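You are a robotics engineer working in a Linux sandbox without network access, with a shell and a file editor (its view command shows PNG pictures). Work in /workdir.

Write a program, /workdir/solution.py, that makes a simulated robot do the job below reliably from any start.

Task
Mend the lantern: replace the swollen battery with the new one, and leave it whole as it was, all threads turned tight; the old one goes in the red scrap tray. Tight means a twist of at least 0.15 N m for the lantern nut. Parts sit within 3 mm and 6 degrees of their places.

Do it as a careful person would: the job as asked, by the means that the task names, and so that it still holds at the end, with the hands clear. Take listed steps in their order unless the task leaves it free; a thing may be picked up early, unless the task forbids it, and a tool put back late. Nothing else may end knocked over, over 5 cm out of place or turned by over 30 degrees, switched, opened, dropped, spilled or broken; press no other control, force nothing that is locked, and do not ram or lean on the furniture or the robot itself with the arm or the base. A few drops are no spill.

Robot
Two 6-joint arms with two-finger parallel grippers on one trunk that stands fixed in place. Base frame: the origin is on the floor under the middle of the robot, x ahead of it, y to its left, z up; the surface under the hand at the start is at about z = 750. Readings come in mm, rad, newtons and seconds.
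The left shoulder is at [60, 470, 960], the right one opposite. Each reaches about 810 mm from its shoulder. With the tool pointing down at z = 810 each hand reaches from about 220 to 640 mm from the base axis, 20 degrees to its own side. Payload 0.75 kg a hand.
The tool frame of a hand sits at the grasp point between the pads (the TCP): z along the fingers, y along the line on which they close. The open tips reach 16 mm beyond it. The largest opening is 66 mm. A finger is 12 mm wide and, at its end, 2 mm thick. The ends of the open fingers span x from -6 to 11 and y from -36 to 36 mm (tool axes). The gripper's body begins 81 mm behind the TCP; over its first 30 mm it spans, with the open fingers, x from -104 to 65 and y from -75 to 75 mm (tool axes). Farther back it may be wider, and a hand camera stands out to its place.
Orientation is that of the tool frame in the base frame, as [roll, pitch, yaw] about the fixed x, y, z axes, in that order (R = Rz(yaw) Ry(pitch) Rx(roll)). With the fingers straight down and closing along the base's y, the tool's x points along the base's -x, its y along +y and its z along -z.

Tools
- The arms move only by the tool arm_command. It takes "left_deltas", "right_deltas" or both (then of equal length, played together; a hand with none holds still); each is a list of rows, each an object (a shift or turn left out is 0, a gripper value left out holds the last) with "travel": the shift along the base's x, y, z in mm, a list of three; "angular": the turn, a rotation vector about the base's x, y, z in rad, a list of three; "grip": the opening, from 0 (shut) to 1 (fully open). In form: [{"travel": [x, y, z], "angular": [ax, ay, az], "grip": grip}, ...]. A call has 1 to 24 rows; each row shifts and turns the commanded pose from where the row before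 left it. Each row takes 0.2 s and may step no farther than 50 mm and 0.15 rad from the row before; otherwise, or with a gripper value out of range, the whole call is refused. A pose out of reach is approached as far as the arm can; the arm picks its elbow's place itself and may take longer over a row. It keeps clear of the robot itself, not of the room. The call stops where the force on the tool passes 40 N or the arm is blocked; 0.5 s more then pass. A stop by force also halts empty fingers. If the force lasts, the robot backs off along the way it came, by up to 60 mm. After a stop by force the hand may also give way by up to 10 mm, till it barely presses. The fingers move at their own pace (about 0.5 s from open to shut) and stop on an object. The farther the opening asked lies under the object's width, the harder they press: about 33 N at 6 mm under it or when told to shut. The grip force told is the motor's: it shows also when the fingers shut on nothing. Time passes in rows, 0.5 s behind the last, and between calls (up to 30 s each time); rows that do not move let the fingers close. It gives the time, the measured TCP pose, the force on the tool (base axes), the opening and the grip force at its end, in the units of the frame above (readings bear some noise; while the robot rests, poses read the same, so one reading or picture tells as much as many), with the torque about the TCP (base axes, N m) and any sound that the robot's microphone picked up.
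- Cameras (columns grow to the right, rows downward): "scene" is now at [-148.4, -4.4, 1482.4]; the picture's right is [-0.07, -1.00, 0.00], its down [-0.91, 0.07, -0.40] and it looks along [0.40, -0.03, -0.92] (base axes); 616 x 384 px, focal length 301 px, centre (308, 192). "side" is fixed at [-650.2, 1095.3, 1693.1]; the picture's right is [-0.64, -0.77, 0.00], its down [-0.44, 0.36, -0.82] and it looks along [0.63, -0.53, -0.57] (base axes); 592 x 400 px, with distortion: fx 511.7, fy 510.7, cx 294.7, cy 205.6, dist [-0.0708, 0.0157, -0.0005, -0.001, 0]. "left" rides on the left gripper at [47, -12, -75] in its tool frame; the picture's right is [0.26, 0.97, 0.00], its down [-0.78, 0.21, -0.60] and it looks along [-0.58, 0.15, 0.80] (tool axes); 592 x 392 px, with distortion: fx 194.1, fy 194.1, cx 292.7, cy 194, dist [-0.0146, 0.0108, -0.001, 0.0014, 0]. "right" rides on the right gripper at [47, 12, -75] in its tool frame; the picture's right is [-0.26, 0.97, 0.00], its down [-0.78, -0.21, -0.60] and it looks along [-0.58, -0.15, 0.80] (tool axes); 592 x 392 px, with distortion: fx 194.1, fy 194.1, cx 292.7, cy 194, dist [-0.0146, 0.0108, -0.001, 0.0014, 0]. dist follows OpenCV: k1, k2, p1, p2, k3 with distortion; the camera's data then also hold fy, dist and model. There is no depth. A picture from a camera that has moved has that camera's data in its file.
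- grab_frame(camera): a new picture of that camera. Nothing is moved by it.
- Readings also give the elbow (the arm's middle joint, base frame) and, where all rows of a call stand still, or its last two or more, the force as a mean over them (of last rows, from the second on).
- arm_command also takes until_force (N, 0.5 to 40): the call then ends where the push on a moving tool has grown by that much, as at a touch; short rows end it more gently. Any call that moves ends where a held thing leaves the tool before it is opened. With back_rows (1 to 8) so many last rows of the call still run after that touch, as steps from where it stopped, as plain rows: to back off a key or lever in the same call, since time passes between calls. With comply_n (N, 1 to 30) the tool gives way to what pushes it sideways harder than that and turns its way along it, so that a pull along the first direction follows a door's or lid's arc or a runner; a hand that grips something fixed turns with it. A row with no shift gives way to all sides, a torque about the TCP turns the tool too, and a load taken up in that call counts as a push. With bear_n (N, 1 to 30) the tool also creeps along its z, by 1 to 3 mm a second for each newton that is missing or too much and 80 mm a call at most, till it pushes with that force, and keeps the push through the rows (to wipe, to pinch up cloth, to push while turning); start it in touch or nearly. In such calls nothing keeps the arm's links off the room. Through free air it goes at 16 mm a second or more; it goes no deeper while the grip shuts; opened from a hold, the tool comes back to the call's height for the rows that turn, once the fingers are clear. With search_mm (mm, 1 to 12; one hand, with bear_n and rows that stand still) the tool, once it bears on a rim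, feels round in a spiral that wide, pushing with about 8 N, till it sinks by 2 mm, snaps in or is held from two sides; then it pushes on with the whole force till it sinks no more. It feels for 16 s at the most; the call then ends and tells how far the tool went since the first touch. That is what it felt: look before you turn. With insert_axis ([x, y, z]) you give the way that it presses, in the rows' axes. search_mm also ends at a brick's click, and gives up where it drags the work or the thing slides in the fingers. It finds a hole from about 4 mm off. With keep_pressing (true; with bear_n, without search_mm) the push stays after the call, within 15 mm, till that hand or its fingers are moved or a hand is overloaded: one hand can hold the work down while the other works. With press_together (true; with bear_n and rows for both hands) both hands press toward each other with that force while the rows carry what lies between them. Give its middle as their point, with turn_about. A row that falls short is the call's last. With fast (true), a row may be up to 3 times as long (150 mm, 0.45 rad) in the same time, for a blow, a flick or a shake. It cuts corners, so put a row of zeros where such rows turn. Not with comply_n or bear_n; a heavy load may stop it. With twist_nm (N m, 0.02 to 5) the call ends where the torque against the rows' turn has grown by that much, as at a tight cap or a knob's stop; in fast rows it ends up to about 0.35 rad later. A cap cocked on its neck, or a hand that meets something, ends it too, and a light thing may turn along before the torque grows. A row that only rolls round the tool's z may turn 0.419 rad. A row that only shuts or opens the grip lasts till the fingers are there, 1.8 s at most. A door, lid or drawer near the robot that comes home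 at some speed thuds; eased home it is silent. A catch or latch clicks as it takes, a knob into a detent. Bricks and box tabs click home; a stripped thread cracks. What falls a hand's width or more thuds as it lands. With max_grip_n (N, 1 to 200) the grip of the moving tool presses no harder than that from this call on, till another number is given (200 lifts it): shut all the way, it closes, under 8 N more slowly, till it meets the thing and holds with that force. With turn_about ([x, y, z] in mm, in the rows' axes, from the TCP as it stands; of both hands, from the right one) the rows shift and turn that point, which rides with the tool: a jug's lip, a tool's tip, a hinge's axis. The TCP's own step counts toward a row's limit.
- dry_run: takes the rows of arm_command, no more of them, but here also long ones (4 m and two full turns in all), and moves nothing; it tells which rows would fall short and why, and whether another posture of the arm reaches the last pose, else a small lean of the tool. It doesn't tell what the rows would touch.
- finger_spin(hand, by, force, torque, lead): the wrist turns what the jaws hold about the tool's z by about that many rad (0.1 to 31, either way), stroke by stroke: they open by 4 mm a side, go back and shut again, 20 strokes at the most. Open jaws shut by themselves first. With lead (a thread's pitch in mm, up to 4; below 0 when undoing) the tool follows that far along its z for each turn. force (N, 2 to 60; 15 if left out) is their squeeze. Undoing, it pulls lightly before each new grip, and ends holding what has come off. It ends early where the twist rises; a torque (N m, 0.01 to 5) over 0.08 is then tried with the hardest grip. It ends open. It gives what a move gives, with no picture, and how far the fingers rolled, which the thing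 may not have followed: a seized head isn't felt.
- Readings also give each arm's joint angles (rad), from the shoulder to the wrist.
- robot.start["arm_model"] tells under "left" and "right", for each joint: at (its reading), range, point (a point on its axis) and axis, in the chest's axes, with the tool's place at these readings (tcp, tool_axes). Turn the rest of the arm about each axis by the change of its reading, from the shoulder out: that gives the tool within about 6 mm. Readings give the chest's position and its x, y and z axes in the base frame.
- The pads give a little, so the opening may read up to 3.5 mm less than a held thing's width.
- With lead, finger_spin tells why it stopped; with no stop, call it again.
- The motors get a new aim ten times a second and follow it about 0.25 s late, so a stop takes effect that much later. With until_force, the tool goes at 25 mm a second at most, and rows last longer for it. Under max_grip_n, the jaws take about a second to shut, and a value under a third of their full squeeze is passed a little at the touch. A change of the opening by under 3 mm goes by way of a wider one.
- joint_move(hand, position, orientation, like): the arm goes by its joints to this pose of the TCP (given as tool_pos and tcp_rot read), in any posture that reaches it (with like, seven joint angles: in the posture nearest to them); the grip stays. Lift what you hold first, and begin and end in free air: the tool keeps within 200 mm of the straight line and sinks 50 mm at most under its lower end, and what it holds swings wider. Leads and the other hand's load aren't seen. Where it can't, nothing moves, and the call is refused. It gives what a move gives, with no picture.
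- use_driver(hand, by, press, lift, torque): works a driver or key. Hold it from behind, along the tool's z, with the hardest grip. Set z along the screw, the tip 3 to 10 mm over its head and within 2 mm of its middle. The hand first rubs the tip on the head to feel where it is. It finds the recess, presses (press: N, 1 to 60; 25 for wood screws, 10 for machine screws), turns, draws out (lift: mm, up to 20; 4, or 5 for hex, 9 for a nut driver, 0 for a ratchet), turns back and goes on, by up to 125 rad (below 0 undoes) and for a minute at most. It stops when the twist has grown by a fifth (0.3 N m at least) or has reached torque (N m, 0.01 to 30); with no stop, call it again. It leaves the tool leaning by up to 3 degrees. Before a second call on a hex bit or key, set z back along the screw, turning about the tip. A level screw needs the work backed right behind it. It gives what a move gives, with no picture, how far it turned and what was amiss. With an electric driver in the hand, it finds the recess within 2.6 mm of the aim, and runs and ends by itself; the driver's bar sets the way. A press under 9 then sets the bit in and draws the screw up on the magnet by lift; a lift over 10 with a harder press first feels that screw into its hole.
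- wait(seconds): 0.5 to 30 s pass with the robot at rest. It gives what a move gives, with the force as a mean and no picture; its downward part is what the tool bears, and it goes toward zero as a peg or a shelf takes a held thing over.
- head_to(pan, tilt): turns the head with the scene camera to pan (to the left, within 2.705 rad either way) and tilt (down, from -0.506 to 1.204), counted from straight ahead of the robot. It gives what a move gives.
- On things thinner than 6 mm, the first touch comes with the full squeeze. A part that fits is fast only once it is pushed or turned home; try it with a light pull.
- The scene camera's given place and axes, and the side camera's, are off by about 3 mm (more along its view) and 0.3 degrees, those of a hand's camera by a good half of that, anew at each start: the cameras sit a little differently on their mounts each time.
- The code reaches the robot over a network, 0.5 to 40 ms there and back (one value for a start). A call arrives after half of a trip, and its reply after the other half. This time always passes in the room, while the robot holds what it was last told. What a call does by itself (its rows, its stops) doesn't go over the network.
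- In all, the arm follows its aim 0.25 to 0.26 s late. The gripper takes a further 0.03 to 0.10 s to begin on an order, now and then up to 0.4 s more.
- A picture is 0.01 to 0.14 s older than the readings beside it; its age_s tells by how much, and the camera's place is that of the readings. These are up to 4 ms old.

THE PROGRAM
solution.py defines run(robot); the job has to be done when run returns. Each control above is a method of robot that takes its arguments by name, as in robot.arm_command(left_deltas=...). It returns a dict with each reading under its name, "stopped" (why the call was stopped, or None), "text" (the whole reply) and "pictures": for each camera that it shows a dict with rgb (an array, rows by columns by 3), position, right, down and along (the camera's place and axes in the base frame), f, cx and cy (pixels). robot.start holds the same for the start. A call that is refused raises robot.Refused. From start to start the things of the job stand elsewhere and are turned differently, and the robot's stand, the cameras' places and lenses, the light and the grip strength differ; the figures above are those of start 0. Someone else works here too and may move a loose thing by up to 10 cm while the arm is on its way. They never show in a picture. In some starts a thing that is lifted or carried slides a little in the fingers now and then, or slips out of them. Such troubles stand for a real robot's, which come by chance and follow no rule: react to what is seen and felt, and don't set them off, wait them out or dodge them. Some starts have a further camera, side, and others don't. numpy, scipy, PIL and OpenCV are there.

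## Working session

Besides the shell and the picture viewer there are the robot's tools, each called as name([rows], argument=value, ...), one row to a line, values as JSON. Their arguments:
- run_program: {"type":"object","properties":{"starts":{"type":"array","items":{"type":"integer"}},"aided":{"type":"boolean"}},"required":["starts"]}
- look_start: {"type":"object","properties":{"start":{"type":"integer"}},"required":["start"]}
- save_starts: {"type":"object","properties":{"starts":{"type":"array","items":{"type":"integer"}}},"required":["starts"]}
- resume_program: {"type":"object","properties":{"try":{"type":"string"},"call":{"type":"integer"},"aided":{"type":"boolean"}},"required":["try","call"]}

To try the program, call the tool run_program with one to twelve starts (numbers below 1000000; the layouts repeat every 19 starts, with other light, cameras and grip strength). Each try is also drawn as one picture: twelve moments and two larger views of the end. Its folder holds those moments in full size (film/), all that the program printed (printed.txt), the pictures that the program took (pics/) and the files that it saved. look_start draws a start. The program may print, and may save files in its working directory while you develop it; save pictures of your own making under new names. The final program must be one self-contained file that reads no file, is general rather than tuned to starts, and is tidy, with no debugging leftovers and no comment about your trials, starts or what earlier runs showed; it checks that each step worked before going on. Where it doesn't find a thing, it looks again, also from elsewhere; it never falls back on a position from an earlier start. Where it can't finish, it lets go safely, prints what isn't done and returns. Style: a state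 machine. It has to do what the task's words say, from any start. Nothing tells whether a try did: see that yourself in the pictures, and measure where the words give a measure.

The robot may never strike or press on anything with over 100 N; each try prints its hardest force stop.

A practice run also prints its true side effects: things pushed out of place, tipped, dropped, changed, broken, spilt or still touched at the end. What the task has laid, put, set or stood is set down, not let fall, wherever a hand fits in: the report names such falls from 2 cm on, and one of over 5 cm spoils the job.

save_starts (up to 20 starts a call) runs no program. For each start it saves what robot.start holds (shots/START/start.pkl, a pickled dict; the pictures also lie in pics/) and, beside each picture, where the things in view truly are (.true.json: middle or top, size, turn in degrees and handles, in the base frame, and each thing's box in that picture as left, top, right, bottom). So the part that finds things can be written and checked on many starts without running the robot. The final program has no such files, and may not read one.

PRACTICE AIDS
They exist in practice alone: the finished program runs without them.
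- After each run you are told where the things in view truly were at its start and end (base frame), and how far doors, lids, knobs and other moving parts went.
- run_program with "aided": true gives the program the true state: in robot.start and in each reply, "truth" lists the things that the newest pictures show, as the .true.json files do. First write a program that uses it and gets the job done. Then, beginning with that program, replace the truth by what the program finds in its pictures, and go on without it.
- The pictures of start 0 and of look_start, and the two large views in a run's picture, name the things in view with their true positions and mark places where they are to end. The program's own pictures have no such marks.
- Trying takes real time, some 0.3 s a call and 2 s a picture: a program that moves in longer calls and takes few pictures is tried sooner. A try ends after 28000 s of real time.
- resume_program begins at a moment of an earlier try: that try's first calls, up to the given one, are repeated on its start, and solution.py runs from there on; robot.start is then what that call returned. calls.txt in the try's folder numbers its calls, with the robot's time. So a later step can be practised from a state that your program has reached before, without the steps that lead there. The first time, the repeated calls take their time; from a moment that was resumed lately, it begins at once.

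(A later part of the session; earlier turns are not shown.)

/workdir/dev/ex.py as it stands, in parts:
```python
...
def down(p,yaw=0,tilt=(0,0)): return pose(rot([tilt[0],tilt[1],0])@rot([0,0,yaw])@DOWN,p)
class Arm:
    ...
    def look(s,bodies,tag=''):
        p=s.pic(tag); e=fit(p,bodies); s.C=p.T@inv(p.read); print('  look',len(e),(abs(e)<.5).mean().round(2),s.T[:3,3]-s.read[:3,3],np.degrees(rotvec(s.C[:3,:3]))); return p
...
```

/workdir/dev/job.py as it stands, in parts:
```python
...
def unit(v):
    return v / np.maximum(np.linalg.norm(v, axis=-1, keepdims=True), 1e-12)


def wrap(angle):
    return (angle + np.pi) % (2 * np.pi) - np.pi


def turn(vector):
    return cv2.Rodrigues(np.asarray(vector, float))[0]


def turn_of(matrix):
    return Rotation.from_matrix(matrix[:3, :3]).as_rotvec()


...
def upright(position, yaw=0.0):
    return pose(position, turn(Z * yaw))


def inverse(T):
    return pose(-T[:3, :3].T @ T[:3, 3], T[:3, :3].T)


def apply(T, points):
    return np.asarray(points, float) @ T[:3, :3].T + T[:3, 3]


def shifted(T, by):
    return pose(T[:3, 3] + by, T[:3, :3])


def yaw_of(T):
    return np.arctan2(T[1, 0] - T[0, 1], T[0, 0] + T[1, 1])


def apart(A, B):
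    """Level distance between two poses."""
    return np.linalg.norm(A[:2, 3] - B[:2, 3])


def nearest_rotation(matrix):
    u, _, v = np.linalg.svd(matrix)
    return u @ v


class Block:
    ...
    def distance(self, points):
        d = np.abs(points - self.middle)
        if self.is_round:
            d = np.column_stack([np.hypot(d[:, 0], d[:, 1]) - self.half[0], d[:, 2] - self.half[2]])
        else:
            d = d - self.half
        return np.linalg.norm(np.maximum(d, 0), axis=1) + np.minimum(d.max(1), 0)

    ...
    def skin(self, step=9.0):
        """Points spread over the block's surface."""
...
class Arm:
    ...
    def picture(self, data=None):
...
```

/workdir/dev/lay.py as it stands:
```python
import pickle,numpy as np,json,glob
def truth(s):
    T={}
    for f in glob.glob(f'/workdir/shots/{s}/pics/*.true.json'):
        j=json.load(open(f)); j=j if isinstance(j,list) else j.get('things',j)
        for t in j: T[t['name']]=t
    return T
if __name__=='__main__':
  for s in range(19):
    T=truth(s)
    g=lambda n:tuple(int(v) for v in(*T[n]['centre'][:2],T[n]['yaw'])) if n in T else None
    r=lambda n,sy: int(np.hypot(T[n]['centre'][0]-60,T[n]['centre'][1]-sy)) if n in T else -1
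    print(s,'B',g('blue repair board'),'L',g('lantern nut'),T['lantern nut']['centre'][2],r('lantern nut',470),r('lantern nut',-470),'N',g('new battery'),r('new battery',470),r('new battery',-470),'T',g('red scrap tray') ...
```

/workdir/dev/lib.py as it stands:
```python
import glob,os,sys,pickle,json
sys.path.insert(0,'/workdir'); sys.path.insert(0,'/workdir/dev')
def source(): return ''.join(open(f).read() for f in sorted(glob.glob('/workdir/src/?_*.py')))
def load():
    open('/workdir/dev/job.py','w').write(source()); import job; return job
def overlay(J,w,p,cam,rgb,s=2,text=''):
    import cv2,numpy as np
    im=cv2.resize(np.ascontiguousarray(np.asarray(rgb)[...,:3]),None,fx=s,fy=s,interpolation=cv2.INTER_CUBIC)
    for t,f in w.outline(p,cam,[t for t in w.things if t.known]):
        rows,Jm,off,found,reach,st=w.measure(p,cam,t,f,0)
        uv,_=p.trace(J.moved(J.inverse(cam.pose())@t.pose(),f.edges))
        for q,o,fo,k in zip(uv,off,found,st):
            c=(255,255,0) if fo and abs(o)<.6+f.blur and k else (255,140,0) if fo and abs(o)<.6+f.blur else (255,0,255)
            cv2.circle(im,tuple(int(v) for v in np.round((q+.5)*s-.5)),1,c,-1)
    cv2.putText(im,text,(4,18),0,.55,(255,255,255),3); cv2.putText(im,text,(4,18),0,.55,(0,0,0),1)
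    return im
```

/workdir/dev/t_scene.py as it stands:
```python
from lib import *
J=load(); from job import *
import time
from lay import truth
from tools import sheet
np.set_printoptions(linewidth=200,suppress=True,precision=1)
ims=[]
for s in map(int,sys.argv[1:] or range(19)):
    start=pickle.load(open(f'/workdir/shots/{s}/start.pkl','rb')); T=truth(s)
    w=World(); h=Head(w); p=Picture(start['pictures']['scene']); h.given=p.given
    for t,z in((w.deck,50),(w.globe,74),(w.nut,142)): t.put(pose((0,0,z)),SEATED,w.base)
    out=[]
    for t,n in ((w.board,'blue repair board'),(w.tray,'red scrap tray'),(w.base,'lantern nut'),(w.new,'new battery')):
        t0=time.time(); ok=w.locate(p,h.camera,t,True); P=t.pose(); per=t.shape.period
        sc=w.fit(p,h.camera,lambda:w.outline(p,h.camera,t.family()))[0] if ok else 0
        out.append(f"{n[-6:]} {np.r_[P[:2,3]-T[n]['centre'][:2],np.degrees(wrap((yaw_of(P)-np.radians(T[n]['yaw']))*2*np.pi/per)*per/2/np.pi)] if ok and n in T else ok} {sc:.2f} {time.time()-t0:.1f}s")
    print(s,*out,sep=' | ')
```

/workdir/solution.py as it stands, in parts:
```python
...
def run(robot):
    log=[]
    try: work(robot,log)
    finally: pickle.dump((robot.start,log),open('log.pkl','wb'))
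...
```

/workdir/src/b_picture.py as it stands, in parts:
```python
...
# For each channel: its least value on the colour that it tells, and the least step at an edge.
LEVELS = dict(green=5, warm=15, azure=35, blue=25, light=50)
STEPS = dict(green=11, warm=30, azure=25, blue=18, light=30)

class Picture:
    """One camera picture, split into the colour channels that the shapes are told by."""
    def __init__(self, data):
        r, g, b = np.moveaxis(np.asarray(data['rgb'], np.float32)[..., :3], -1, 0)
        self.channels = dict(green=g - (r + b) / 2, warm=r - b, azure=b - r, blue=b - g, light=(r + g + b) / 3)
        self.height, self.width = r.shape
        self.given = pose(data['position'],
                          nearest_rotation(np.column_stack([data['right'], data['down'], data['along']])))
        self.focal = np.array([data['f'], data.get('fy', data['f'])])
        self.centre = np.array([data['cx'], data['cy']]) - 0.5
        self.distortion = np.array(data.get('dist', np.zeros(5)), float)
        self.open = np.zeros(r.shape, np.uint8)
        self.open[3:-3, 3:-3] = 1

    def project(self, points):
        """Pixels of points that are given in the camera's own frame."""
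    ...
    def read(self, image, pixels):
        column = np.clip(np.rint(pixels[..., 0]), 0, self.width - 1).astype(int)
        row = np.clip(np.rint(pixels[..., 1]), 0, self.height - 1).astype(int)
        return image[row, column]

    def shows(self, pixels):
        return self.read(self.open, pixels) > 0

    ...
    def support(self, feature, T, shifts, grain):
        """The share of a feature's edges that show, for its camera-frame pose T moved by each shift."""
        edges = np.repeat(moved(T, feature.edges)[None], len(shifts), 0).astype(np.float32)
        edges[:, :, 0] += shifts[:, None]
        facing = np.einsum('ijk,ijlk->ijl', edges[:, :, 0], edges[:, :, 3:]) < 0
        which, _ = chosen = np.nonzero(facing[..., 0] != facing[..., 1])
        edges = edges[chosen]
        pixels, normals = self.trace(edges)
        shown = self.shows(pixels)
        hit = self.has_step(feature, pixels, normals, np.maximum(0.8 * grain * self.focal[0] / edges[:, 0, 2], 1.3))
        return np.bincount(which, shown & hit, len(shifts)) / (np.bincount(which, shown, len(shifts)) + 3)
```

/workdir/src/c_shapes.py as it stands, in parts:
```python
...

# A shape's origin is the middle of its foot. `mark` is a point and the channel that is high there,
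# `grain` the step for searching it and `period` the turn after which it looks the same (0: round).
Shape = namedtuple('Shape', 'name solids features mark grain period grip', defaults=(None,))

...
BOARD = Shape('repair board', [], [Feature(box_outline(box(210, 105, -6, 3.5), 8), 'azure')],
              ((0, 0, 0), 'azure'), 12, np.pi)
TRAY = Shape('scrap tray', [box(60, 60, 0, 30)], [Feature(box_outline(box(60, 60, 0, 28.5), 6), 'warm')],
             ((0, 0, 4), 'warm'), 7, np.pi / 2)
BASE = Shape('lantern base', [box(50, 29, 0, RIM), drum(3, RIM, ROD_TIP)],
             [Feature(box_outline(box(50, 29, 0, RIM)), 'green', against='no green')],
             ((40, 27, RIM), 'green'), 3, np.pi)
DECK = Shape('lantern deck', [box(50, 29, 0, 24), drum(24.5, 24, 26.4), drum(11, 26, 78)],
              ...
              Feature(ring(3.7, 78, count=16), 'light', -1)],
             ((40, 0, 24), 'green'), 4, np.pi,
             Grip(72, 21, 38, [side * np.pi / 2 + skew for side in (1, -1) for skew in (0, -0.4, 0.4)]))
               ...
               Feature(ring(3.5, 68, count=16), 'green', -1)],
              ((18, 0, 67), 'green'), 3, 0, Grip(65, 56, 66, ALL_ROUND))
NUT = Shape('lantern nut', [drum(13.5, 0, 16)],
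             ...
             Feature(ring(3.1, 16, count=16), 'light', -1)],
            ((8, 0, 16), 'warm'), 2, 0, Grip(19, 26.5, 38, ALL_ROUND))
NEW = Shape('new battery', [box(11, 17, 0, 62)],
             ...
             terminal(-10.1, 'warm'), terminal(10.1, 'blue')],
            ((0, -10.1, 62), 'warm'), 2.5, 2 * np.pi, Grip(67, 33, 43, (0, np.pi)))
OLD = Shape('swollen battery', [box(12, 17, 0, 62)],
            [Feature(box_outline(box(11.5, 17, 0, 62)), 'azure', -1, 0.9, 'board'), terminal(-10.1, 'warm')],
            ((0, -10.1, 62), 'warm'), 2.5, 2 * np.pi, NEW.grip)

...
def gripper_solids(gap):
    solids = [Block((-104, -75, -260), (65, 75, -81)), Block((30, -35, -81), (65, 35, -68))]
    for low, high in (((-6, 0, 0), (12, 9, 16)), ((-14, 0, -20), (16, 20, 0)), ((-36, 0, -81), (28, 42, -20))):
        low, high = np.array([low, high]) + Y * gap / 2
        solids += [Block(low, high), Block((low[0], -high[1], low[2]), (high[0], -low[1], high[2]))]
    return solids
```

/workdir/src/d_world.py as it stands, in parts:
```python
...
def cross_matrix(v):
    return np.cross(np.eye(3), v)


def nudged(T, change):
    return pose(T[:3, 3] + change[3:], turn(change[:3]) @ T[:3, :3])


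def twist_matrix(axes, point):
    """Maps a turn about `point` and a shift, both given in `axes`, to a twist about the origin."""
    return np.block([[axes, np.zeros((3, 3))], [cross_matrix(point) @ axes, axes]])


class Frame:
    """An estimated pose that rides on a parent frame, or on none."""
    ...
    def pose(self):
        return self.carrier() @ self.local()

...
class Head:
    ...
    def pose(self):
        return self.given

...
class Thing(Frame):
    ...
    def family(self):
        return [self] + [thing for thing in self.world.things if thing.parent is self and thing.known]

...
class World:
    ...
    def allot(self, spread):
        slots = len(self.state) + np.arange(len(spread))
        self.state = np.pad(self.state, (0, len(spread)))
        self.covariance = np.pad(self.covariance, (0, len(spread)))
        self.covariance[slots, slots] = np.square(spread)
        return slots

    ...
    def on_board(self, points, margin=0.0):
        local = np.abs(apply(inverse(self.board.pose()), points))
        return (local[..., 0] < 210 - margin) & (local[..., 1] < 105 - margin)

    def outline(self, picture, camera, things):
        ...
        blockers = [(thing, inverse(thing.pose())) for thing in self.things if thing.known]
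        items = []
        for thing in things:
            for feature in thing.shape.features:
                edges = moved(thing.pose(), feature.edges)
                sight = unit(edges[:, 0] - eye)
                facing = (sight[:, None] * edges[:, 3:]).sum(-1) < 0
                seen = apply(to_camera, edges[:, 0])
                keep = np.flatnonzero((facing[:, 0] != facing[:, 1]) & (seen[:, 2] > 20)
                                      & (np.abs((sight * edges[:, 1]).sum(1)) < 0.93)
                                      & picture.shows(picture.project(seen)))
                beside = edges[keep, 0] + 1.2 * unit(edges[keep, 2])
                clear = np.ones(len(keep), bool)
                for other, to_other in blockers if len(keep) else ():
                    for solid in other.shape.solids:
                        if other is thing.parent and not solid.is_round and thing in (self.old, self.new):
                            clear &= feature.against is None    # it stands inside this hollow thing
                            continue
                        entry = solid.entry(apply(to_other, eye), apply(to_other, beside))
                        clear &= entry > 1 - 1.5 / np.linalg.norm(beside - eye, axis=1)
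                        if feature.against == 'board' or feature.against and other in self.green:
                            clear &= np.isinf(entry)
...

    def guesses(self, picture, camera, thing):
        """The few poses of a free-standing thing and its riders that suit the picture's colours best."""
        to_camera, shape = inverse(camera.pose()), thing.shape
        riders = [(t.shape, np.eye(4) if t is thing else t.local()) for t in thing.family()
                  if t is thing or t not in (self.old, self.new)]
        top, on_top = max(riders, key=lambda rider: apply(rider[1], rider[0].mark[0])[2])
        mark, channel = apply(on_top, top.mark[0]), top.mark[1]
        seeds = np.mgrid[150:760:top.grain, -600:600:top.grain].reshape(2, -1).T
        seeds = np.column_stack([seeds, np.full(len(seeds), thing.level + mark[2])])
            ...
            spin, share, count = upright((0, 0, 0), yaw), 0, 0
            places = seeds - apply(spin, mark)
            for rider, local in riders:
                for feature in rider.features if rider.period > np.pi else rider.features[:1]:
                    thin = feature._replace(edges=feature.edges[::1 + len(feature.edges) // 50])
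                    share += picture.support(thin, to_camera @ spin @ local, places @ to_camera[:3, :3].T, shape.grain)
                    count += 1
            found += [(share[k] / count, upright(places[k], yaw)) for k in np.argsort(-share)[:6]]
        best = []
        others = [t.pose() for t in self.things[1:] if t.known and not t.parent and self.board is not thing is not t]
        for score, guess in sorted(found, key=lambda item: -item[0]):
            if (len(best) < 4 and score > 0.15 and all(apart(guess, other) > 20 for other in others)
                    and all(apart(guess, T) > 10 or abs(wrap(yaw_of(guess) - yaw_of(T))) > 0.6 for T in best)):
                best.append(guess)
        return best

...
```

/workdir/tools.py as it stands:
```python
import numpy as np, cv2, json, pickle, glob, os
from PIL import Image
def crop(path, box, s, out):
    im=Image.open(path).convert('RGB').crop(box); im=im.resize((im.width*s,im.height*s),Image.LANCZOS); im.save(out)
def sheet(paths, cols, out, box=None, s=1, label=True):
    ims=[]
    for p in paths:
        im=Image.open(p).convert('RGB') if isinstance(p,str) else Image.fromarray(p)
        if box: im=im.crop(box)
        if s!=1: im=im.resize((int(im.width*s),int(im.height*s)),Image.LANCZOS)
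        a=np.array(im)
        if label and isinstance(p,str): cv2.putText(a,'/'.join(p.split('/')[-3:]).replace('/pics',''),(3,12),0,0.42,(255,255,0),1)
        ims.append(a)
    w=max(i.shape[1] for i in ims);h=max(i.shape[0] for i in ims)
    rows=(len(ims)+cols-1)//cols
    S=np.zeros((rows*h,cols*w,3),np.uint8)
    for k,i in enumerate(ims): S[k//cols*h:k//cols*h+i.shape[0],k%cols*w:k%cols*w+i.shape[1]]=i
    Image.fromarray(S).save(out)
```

```bash
cd /workdir; cat > dev/ed.py <<'E'
import os
os.chdir('/workdir/src')
def sub(f,a,b,n=1):
    import glob
    f=glob.glob(f+'_*.py')[0]; s=open(f).read(); assert s.count(a)>=1,(f,a); assert n==0 or s.count(a)==n,(f,a,s.count(a)); open(f,'w').write(s.replace(a,b))
def between(f,a,b,new):
    import glob
    f=glob.glob(f+'_*.py')[0]; s=open(f).read(); i=s.index(a); j=s.index(b,i+1) if b else len(s); open(f,'w').write(s[:i]+new+s[j:])
E
cd dev; python - <<'E'
from ed import *
sub('b',"warm=15, azure=35, blue=25, light=50)","warm=22, azure=35, blue=25, light=50, dark=180)")
sub('b',"dict(green=g - (r + b) / 2, warm=r - b, azure=b - r, blue=b - g, light=(r + g + b) / 3)","dict(green=g - (r + b) / 2, warm=r - 0.6 * g - 0.4 * b, azure=b - r, blue=b - g,\n                             light=(r + g + b) / 3, dark=255 - (r + g + b) / 3)")
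sub('b',"warm=30, azure=25","warm=25, azure=25")
sub('b',"The share of a feature's edges that show, for its camera-frame pose T moved by each shift.","How many of a feature's edges show and should show, at its camera-frame pose T plus each shift.")
sub('b',"return np.bincount(which, shown & hit, len(shifts)) / (np.bincount(which, shown, len(shifts)) + 3)","return np.array([np.bincount(which, counted, len(shifts)) for counted in (shown & hit, shown)])")
sub('c',"`mark` is a point and the channel that is high there,","`marks` are points with the channel that is high there,")
sub('c',"features mark grain","features marks grain")
sub('c',"((0, 0, 0), 'azure'), 12","[((x, 0, 0), 'azure') for x in (-170, 170)], 12")
sub('c',"((0, 0, 4), 'warm')","[((0, 0, 4), 'warm')]")
sub('c',"((40, 27, RIM), 'green')","[((x, 0, RIM), 'green') for x in (-48, 48)]")
sub('c',"((40, 0, 24), 'green')","[((x, 0, 24), 'green') for x in (-40, 40)]")
sub('c',"((18, 0, 67), 'green')","[((x, 0, 67), 'green') for x in (-20, 20)]")
sub('c',"((8, 0, 16), 'warm')","[((0, 8, 16), 'warm')]")
sub('c',"((0, -10.1, 62), 'warm'), 2.5, 2 * np.pi, Grip","[((0, -10.1, 62), 'warm'), ((0, 0, 8), 'dark')], 2.5, 2 * np.pi, Grip")
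sub('c',"((0, -10.1, 62), 'warm'), 2.5, 2 * np.pi, NEW","NEW.marks, 2.5, 2 * np.pi, NEW")
sub('d',"""                keep = np.flatnonzero((facing[:, 0] != facing[:, 1]) & (seen[:, 2] > 20)
                                      & (np.abs((sight * edges[:, 1]).sum(1)) < 0.93)
                                      & picture.shows(picture.project(seen)))
""","""                pixels = picture.project(seen)
                keep = np.flatnonzero((facing[:, 0] != facing[:, 1]) & (seen[:, 2] > 20) & picture.shows(pixels)
                                      & (np.abs((sight * edges[:, 1]).sum(1)) < 0.93))
                if len(keep) < 6 or np.ptp(pixels, axis=0).max() < 4.5:
                    continue
                keep = keep[::1 + int(1.0 / np.median(np.linalg.norm(np.diff(pixels, axis=0), axis=1)))]
""")
sub('d',"in blockers if len(keep) else ():","in blockers:")
between('d',"    def guesses(","        best = []","""    def seeds(self, picture, camera, thing, height, channel, grain):
        \"\"\"The points at this height over the work place where the picture has the channel's colour.\"\"\"
        seeds = np.mgrid[150:760:grain, -600:600:grain].reshape(2, -1).T
        seeds = np.column_stack([seeds, np.full(len(seeds), thing.level + height)])
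        if thing is not self.board:
            seeds = seeds[self.on_board(seeds, -330 if thing is self.tray else 0 if channel == 'dark' else -40)]
        pixels = picture.project(apply(inverse(camera.pose()), seeds))
        return seeds[picture.shows(pixels) & (picture.read(picture.channels[channel], pixels) > LEVELS[channel])]

    def guesses(self, picture, camera, thing):
        \"\"\"The few poses of a free-standing thing and its riders that suit the picture's colours best.\"\"\"
        to_camera, shape = inverse(camera.pose()), thing.shape
        riders = [(t.shape, np.eye(4) if t is thing else t.local()) for t in thing.family()
                  if t is thing or t not in (self.old, self.new)]
        features = [(feature._replace(edges=feature.edges[::2 + len(feature.edges) // 100]), local)
                    for rider, local in riders for feature in rider.features[:None if rider.period > np.pi else 1]]
        top, on_top = max(riders, key=lambda rider: rider[1][2, 3])
        size = np.linalg.norm(shape.features[0].edges[:, 0, :2], axis=1).max()
        found = []
        for mark, channel in top.marks:
            mark = apply(on_top, mark)
            seeds = self.seeds(picture, camera, thing, mark[2], channel, shape.grain)
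            for yaw in np.arange(0, shape.period or 1e-9, min(0.25, 1.2 * shape.grain / size + 0.03)):
                spin = upright((0, 0, 0), yaw)
                places = seeds - apply(spin, mark)
                hits, shown = sum(picture.support(feature, to_camera @ spin @ local, places @ to_camera[:3, :3].T,
                                                  shape.grain) for feature, local in features)
                share = hits / (shown + 6)
                found += [(share[k], upright(places[k], yaw)) for k in np.argsort(-share)[:6]]
""")
E
OMP_NUM_THREADS=1 python t_scene.py | sed 's/p tray[^|]*|//'
```

```text
0 |  board [ 3.7 -6.5  0.4] 0.80 0.5s |  rn nut [ 5.2 -6.1  0.2] 0.96 0.6s | attery [ 1.8 -7.6  1.8] 0.59 0.7s
1 |  board [-1.  -3.   0.6] 0.87 0.4s |  rn nut [ 1.5 -0.7 -0.3] 0.92 3.0s | attery [  -8.4   -7.5 -100.7] 0.67 1.5s
2 |  board [ 3.  -2.   0.3] 0.91 0.4s |  rn nut [ 3.8  0.  -1.3] 0.81 1.3s | attery [  6.3   0.1 -11.1] 0.66 1.4s
3 |  board [ 6.6 -2.2  0.1] 0.84 0.4s |  rn nut [9.7 0.3 1.2] 0.97 0.8s | attery [ 8.4 -1.  -0.8] 0.73 1.0s
4 |  board [ 5.3 -4.6 -0.5] 0.94 0.4s |  rn nut [ 8.2 -4.7 -0.2] 0.94 1.6s | attery [ 7.5 -4.8 -0.3] 0.78 0.9s
5 |  board True 0.80 0.5s |  rn nut [0.6 4.7 1. ] 0.89 1.1s | attery [2.2 5.3 7.5] 0.61 0.5s
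6 |  board [ 4.8  2.  -0.3] 0.91 0.4s |  rn nut [ 4.6  1.2 -0.1] 0.97 1.3s | attery [ 3.4 -0.3 -1.6] 0.77 1.1s
7 |  board [ 3.5 -3.2  0.3] 0.92 0.4s |  rn nut [ 3.4 -3.2  0.2] 0.95 1.6s | attery [ 4.6 -3.3 -3.1] 0.95 1.0s
8 |  board [ 3.6 -5.8 -0.6] 0.83 0.4s |  rn nut [ 3.3 -6.4  0.8] 0.98 0.9s | attery [  4.7  -5.7 -42.8] 0.84 0.9s
9 |  board [-0.6 -2.3 -0.3] 0.91 0.4s |  rn nut [-0.  -2.6 -0.6] 0.94 1.2s | attery [-1.8 -3.2 -2.5] 0.85 0.9s
10 |  board [2.2 4.3 0.4] 0.90 0.4s |  rn nut [1.9 4.3 0.9] 0.82 5.5s | attery [1.6 5.4 5.5] 0.62 3.2s
11 |  board [3.  2.8 0. ] 0.88 0.5s |  rn nut [5.5 0.9 0.7] 0.91 0.6s | attery False 0.00 0.4s
12 |  board [-2.1  4.3 -0.1] 0.90 0.4s |  rn nut [ 2.2  6.2 -0.3] 0.95 0.5s | attery False 0.00 0.6s
13 |  board [ 0.5 -5.  -0.2] 0.93 0.4s |  rn nut [ 1.  -5.  -1.3] 0.84 1.2s | attery False 0.00 0.6s
14 |  board [-1.6 -1.5  0.5] 0.94 0.4s |  rn nut [ 2.2 -0.6  1.1] 0.86 1.0s | attery [ 0.3  0.4 -2.8] 0.64 0.7s
15 |  board [ 1.4 -1.6  0.5] 0.94 0.4s |  rn nut [3.9 0.8 1.5] 0.91 1.0s | attery [ 2.6 -0.  -2.8] 0.62 0.9s
16 |  board [  7.9 -10.3  -0.7] 0.79 0.4s |  rn nut [  6.4 -12.4   0.6] 0.93 1.5s | attery [  3.4 -12.4  -9.6] 0.58 0.8s
17 |  board [ 1.7 -2.3  0.2] 0.96 0.4s |  rn nut [ 2.2 -1.2  0.8] 0.98 0.6s | attery False 0.00 0.5s
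18 |  board [ 8.5  2.7 -0.9] 0.73 0.4s |  rn nut [ 8.7  7.2 -1. ] 0.85 1.2s | attery [7.3 6.9 2.8] 0.60 0.5s
```

```bash
cd /workdir; cat > src/e_arm.py <<'E'


# -------------------------------------------------------------------------------------------- arms

JOINTS = [0, 1, 3, 4, 5, 6]    # the moving joints among the seven that are read
FULL_GAP = 66.0
WRIST = 199.7    # from the wrist's middle to the TCP
REACH = 598.0    # from the shoulder to the wrist's middle
ROLL = 2.8    # the last joint's range, either way
DRIFT = np.array([0.002, 0.002, 0.002, 0.8, 0.8, 0.8])    # what the model of an arm's errors misses


class Setback(Exception):
    """A step did not work out. The job goes on from a fresh look."""


class Linkage:
    """An arm's joints, with their estimated errors: the tool's true pose for any readings."""

    def __init__(self, world, start, side):
        model, chest = start['arm_model'][side], np.array(start['chest position'])
        self.zero, self.points, self.axes = (np.array(model[key], float)[JOINTS] for key in ('at', 'point', 'axis'))
        self.points, self.axes = self.points + chest, unit(self.axes)
        self.home = pose(model['tcp'] + chest, nearest_rotation(np.transpose(model['tool_axes'])))
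        self.shoulder, self.angles, self.world = self.points[1], self.zero, world
        self.offsets = world.allot(np.full(6, 0.03))
        self.stand = world.allot(np.full(3, 3.0))
        self.drift = world.allot(DRIFT)

    def chain(self, angles):
        """The tool's pose at these exact angles, and each joint's twist."""
        T, axes, points = np.eye(4), [], []
        for axis, point, angle in zip(self.axes, self.points, angles - self.zero):
            axes.append(T[:3, :3] @ axis)
            points.append(apply(T, point))
            R = turn(axis * angle)
            T = T @ pose(point - R @ point, R)
        return T @ self.home, np.hstack([axes, np.cross(points, axes)]).T

    def unchain(self, goal, angles):
        """The exact angles near these that give the pose."""
        for _ in range(25):
            T, twists = self.chain(angles)
            J = np.vstack([twists[:3] * 300, twists[3:] - cross_matrix(T[:3, 3]) @ twists[:3]])
            miss = np.r_[turn_of(goal @ inverse(T)) * 300, goal[:3, 3] - T[:3, 3]]
            if np.abs(miss).max() < 0.02:
                break
            step = np.linalg.solve(J.T @ J + np.eye(6), J.T @ miss)
            angles = angles + step * min(1, 0.2 / np.abs(step).max())
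        return angles

    def errors(self):
        state = self.world.state
        return state[self.offsets], state[self.drift] + np.r_[0, 0, 0, state[self.stand]]

    def pose(self):
        offsets, drift = self.errors()
        return nudged(self.chain(self.angles + offsets)[0], drift)

    def solve(self, goal, near):
        """The readings at which the tool is truly at the goal."""
        offsets, drift = self.errors()
        return self.unchain(nudged(goal, -drift), near + offsets) - offsets

    def jacobian(self):
        T, twists = self.chain(self.angles + self.errors()[0])
        J = np.zeros((6, len(self.world.state)))
        J[:, self.offsets] = twists
        J[3:, self.stand] = np.eye(3)
        J[:, self.drift] = twist_matrix(np.eye(3), T[:3, 3])
        return J

    def wander(self, distance):
        """Lets the drift fade and grow unknown as the tool moves on."""
        world, kept = self.world, np.exp(-0.03 - distance / 400)
        world.state[self.drift] *= kept
        world.covariance[self.drift, :] *= kept
        world.covariance[:, self.drift] *= kept
        world.covariance[self.drift, self.drift] += (1 - kept ** 2) * DRIFT ** 2


class Arm:
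    """Moves one tool to true poses, leading each joint by what its friction makes it lag."""

    def __init__(self, robot, world, side):
        self.robot, self.side, self.load, self.parked, self.views = robot, side, None, False, 0
        self.tool = Linkage(world, robot.start, side)
        self.learned = np.zeros((2, 6))
        self.take(robot.start)
        self.command = self.last_view = self.reading
        self.mount = inverse(self.reading) @ Picture(robot.start['pictures'][side]).given
        self.camera = Frame(world, self.mount, [0.003] * 3 + [2.0] * 3, self.tool)

    def take(self, reply):
        side = self.side
        axes = Rotation.from_euler('xyz', reply[side + '_tcp_rot']).as_matrix()
        self.reading, self.joints = pose(reply[side + '_tool_pos'], axes), reply[side + '_joint angles']
        self.tool.angles = self.tool.unchain(self.reading, np.array(self.joints)[JOINTS])
        self.gap, self.stopped = reply[side + '_finger_gap'], reply.get('stopped')
        self.twist = reply[side + '_wrist_torque'][2]

    def picture(self):
        picture = Picture(self.robot.grab_frame(camera=self.side)['pictures'][self.side])
        self.reading = picture.given @ inverse(self.mount)
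        self.tool.angles = self.tool.unchain(self.reading, self.tool.angles)
        step = inverse(self.last_view) @ self.reading
        self.tool.wander(np.linalg.norm(step[:3, 3]) + 30 * np.linalg.norm(turn_of(step)))
        self.last_view, self.views = self.reading, self.views + 1
        return picture

    def pose(self):
        return self.tool.pose()

    def wrist(self, T):
        """From the shoulder to the wrist, with the tool at T."""
        return T[:3, 3] - WRIST * T[:3, 2] - self.tool.shoulder

    def heading(self, T):
        """The bearing of the arm and the roll of its wrist, with the tool at T."""
        x, y, _ = self.wrist(T)
        return np.arctan2(y, x), wrap(yaw_of(T[:3, :3] @ DOWN) - np.arctan2(y, x))

    def in_reach(self, T):
        """The pose, drawn level towards the shoulder as far as it lies out of reach."""
        x, y, z = self.wrist(T)
        return shifted(T, np.array([x, y, 0]) * min(0, np.sqrt(REACH ** 2 - z ** 2) / np.hypot(x, y) - 1))

    def path(self, start, goal, step):
        """Poses along the straight way, easing in and out, with the wrist rolling within its range."""
        yaws = [sum(self.heading(T)) for T in (start, goal)]
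        a, b = (np.r_[T[:3, 3], turn_of(turn(-Z * yaw) @ T[:3, :3] @ DOWN), yaw] for T, yaw in zip((start, goal), yaws))
        count = int(max(np.linalg.norm((b - a)[:3]) / step, np.linalg.norm((b - a)[3:]) / 0.13)) + 1
        shares = np.cumsum([0.5] + [1] * (count - 1) + [0.5]) / count if count > 1 else [1]
        return [self.in_reach(pose(v[:3], turn(Z * v[6]) @ turn(v[3:6]) @ DOWN))
                for v in (a + (b - a) * share for share in shares)]

    def lag(self, way):
        """By how much each joint's aim has to lead it, moving this way (-1, 0 or 1)."""
        sag = 8.3e-5 * np.linalg.norm(self.wrist(self.reading)[:2])
        ahead, back = self.learned + [[0.003, 0.002, 0.002, 0.004, 0.007, 0.005],
                                      [-0.003, -0.004 - sag, -0.018, -0.004, -0.007, -0.005]]
        return (ahead + back) / 2 + way * (ahead - back) / 2

    def send(self, rows, **options):
        """Plays rows. After a stop the robot takes the measured pose for the commanded one."""
        self.parked = False
        for first in range(0, len(rows), 24):
            self.take(self.robot.arm_command(**{self.side + '_deltas': rows[first:first + 24]}, **options))
            if self.stopped:
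                self.command = self.reading
                break

    def rows_to(self, aim):
        """The rows that take the command to these joint angles."""
        goal = self.tool.chain(aim)[0]
        travel, angular = goal[:3, 3] - self.command[:3, 3], turn_of(goal @ inverse(self.command))
        count = int(max(np.linalg.norm(travel) / 48, np.linalg.norm(angular) / 0.148)) + 1
        self.command = goal
        return [dict(travel=(travel / count).tolist(), angular=(angular / count).tolist()) for _ in range(count)]

    def line(self, goal, step=30.0, gap=None, free=True):
        """Moves straight to a true pose. `free` says that nothing will be touched on the way."""
        angles, rows = self.tool.angles, []
        for T in self.path(self.pose(), goal, step):
            following = self.tool.solve(T, angles)
            way = np.sign(following - angles) * (np.abs(following - angles) > 0.0008)
            angles = np.where(way, following, angles)
            rows += self.rows_to(angles + self.lag(way))
        if gap is not None:
            rows[0]['grip'] = gap / FULL_GAP
        self.send(rows + [dict(travel=[0, 0, 0])])
        if self.stopped:
            raise Setback(f'the {self.side} arm was stopped: {self.stopped}')
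        if free:
            short = np.clip(0.25 * (angles - self.tool.angles), -0.002, 0.002)
            self.learned = np.clip(self.learned + short * [way > 0, way < 0], -0.015, 0.015)

    def is_at(self, goal, level, height=2.0):
        here = self.pose()
        return (apart(here, goal) < level and abs(here[2, 3] - goal[2, 3]) < height
                and np.linalg.norm(turn_of(goal @ inverse(here))) < 0.012 * level)

    def settle(self, goal, level):
        """Corrects in free air until the tool is this near to the goal, or as near as it gets."""
        for _ in range(6):
            if not self.is_at(goal, level):
                self.line(goal)

    def bear(self, force=0.0):
        """Rows that make the tool press straight down with about this force, or rest."""
        lever = np.linalg.norm(self.wrist(self.reading)[:2])
        push = np.array([0, lever / 265e3, 290 / 227e3, 0, 0, 0]) * force
        return self.rows_to(self.tool.angles + self.lag(np.array([0, force > 0, 0, 0, 0, 0])) + push)

    def roll(self, yaw, rate=0.41):
        """Rows that turn only the wrist's last joint, by this angle about the upward vertical."""
        count = int(abs(yaw) / rate) + 1
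        vector = -self.command[:3, 2] * yaw
        self.command = pose(self.command[:3, 3], turn(vector) @ self.command[:3, :3])
        return [dict(angular=(vector / count).tolist()) for _ in range(count)]

    def grip(self, gap):
        self.send([dict(grip=gap / FULL_GAP)])

    def rest_at(self, position):
        """Goes by the joints to a pose nearby that is given outright, so that the command is exactly known."""
        self.take(self.robot.joint_move(hand=self.side, position=list(position), orientation=[np.pi, 0.0, np.pi],
                                        like=list(self.joints)))
        self.command, self.parked = self.reading if self.stopped else pose(position, DOWN), True
E
cat > src/f_plan.py <<'E'


# ---------------------------------------------------------------------------------------- planning

# A place for a thing: its pose on what it will rest on (None: the work place), and how far above
# that pose the thing is free of it.
Place = namedtuple('Place', 'local parent rise')
Move = namedtuple('Move', 'arm hold place')


def pose_of(place):
    return place.parent.pose() @ place.local if place.parent else place.local


def raised(T, by):
    return shifted(T, Z * by)


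def hold_of(thing, yaw, lean=0.0):
    """The tool's pose in the frame of a thing that it holds."""
    return pose(Z * thing.shape.grip.height, turn(Z * yaw) @ DOWN @ turn(Y * lean))


def room(solids, T, points):
    """The least distance between these solids at pose T and the points."""
    local = apply(inverse(T), points)
    local = local[np.abs(local).max(1) < 280]
    return min(solid.distance(local).min(initial=100) for solid in solids)


def shortfall(value, least, wish):
    """A cost that is 0 from `wish` up, grows to 1 at `least` and is infinite under that."""
    return np.inf if value < least else max(0, (wish - value) / (wish - least)) ** 2


class Planner:
    """Chooses arms, grips, free spots and clear ways."""

    def __init__(self, world, arms):
        self.world, self.arms = world, arms

    def obstacles(self, *ignored):
        """Points on all things, and on a wall for the leaflet that stands at the board's left end."""
        board = self.world.board.pose()
        wall = np.mgrid[0:1, -120:121:12, 0:265:12].reshape(3, -1).T + X * 225 * np.sign(board[1, 0])
        return np.concatenate([apply(board, wall)] + [apply(thing.pose(), thing.skin) for thing in self.world.things
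                                                      if thing.known and thing not in ignored])

    def effort(self, arm, thing, hold, place):
        """The cost of taking or leaving a thing at a place with this hold; infinite where it can't be done."""
        T, near = pose_of(place) @ hold, place.parent.family() if place.parent else []
        cost = (3 * shortfall(REACH - np.linalg.norm(arm.wrist(raised(T, place.rise))), 0, 35)
                + 3 * shortfall(np.linalg.norm(arm.wrist(T)[:2]), 200, 280)
                + 3 * shortfall(ROLL - abs(arm.heading(T)[1]), 0, ROLL))
        if cost < np.inf:
            gripper, around = gripper_solids(thing.shape.grip.opening), self.obstacles(thing, *near)
            way = [arm.in_reach(raised(T, lift)) for lift in (0, 35, 70, 105)]
            cost += 6 * shortfall(min(min(room(gripper, P, around),
                                          room(thing.shape.solids, P @ inverse(hold), around) + 8) for P in way), 3, 30)
            for other in set(near) - {thing}:
                cost += 2 * shortfall(room(gripper, T, apply(other.pose(), other.skin)), 1, 9)
        return cost

    def holds(self, arm, thing, place):
        """The arm's possible holds on a thing at this place, with their costs, the best first."""
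        leans = (0,) if thing is self.world.nut else (0, -0.2, -0.4, 0.2, 0.4)
        options = [(self.effort(arm, thing, hold, place) + max(-4 * lean, 12 * lean), hold)
                   for yaw in thing.shape.grip.yaws for lean in leans for hold in [hold_of(thing, yaw, lean)]]
        return sorted((option for option in options if option[0] < np.inf), key=lambda option: option[0])

    def move(self, thing, start, places, next_arm=None):
        """The best way to take a thing to one of these (cost, place) pairs, or None.

        With `next_arm`, that arm has to be able to take the thing up from there.
        """
        options = []
        for arm in self.arms:
            if arm.load is thing:
                holds = [(0, inverse(thing.local()))]
            else:
                holds = [] if start is None or arm is next_arm else self.holds(arm, thing, start)[:16]
            options += [(first + second + arm.parked, Move(arm, hold, place))
                        for first, hold in holds for second, place in places]
        best, least, tried = None, np.inf, 0
        for cost, move in sorted(options, key=lambda option: option[0]):
            if cost >= least or tried > 300:
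                break
            cost += self.effort(move.arm, thing, move.hold, move.place)
            if next_arm and cost < least:
                cost += min([option[0] for option in self.holds(next_arm, thing, move.place)], default=np.inf)
            tried += cost < np.inf
            if cost < least:
                best, least = move, cost
        return best

    def spots(self, thing, arms):
        """Free places on the board within these arms' reach, as (cost, place) pairs."""
        world, size = self.world, np.linalg.norm(thing.skin[:, :2], axis=1).max()
        grid = apply(world.board.pose(), np.mgrid[-180:181:15, -75:76:15, 0:1].reshape(3, -1).T)
        inside = np.min([210, 105] - np.abs(apply(inverse(world.board.pose()), grid)[:, :2]), axis=1) - size
        gaps = np.min([np.linalg.norm(grid[:, None, :2] - apply(other.pose(), other.skin[::3])[:, :2], axis=2).min(1)
                       for other in world.things[1:] if other.known and other is not thing], axis=0) - size
        cost = 4 * np.clip(1 - gaps / 70, 0, None) ** 2 + 2 * np.clip(1 - inside / 45, 0, None) ** 2
        for arm in self.arms:
            far = np.linalg.norm(grid[:, :2] - arm.tool.shoulder[:2], axis=1)
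            cost += np.clip((far - 490) / 60, 0, None) ** 2 if arm in arms else np.clip((680 - far) / 80, 0, 1.5)
        cost += np.linalg.norm(grid[:, :2] - thing.pose()[:2, 3], axis=1) / 300
        return [(cost[k] + abs(yaw) / 2, Place(upright((*grid[k, :2], FLOOR), yaw_of(thing.pose()) + yaw), None, 20))
                for k in [k for k in np.argsort(cost) if gaps[k] > 8 and inside[k] > 8][:40]
                for yaw in np.arange(-3, 5) * np.pi / 4]

    def route(self, arm, goal, gap):
        """The two corners of the lowest clear way to the goal: up, across and down."""
        start, load = arm.pose(), arm.load
        points, gripper = self.obstacles(load), gripper_solids(gap)
        lowest = max(start[2, 3], goal[2, 3], FLOOR + (0 if load or apart(start, goal) < 30 else 190))
        for height in np.arange(lowest, max(lowest + 1, 1110), 12):
            corners = [arm.in_reach(raised(T, height - T[2, 3])) for T in (start, goal)]
            if all(room(gripper, T, points) > 10 and (not load or room(load.shape.solids, T @ load.local(), points) > 10)
                   for T in arm.path(*corners, 12)):
                break
        return corners

    def sweep(self, arm, position):
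        """The widest range of yaws through which the tool can roll here, or None."""
        bearing = arm.heading(pose(position, DOWN))[0]
        yaws = bearing + np.linspace(-2.65, 2.65, 54)
        points, gripper = self.obstacles(*self.world.base.family(), self.world.nut), gripper_solids(NUT.grip.opening)
        rooms = np.array([room(gripper, pose(position, turn(Z * yaw) @ DOWN), points) for yaw in yaws])
        for margin in (15, 5, -5, -15):
            ends = np.flatnonzero(np.diff(np.r_[0, rooms > margin, 0])).reshape(-1, 2)
            first, last = max(ends, key=lambda run: run[1] - run[0], default=(0, 0))
            if last - first > 20:
                return yaws[first], yaws[last - 1]
        return None
E
python - <<'E'
import pickle
for s in range(19):
    st=pickle.load(open(f'/workdir/shots/{s}/start.pkl','rb')); print(s,st['left_tool_pos'],st['right_tool_pos'],st['chest position'],end=' || ' if s%2==0 else '\n')
E
```

```text
0 [369.2, 464.0, 1101.8] [290.2, 3.6, 1042.1] [0.0, 0.1, 960.2] || 1 [351.3, 227.7, 1043.8] [274.0, -95.6, 1105.6] [0.0, -0.1, 960.1]
2 [368.2, 317.5, 1111.2] [289.9, -12.8, 1041.3] [-0.1, 0.1, 960.1] || 3 [292.0, 201.0, 1128.0] [280.3, -74.0, 1064.0] [0.1, 0.0, 960.1]
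4 [336.7, 110.1, 1042.4] [322.0, -147.4, 1043.6] [0.1, -0.1, 959.9] || 5 [363.0, 379.4, 1140.2] [396.0, -471.1, 1036.5] [-0.1, 0.1, 960.2]
6 [275.0, 91.4, 1082.1] [265.9, -116.0, 1070.5] [-0.0, -0.0, 960.0] || 7 [435.3, 329.3, 1043.8] [289.2, -13.8, 1042.0] [0.2, -0.2, 960.1]
8 [276.2, 314.4, 1145.5] [289.8, 8.5, 1041.2] [-0.2, 0.0, 960.1] || 9 [327.5, 135.6, 1042.8] [326.9, -135.8, 1042.9] [0.1, 0.1, 960.1]
10 [325.6, 140.0, 1043.3] [363.5, -207.7, 1043.8] [0.0, 0.0, 960.0] || 11 [281.1, 215.6, 1145.5] [335.5, -113.5, 1042.6] [0.2, 0.0, 960.1]
12 [296.5, 194.9, 1106.3] [278.2, -81.7, 1091.9] [0.2, 0.0, 960.0] || 13 [260.5, 127.2, 1095.0] [332.2, -123.2, 1042.8] [0.1, 0.2, 960.2]
14 [314.2, 164.5, 1077.2] [323.7, -144.2, 1043.1] [-0.1, -0.0, 960.0] || 15 [286.3, 209.2, 1136.0] [339.0, -102.4, 1042.4] [-0.0, -0.1, 960.0]
16 [263.3, 121.0, 1106.6] [368.4, -198.8, 1044.3] [-0.0, 0.2, 960.0] || 17 [299.7, 292.9, 1144.4] [395.9, -469.4, 1036.6] [-0.0, -0.0, 960.0]
18 [307.8, 284.3, 1128.1] [288.0, -33.3, 1041.6] [-0.1, -0.1, 960.0] || 
```

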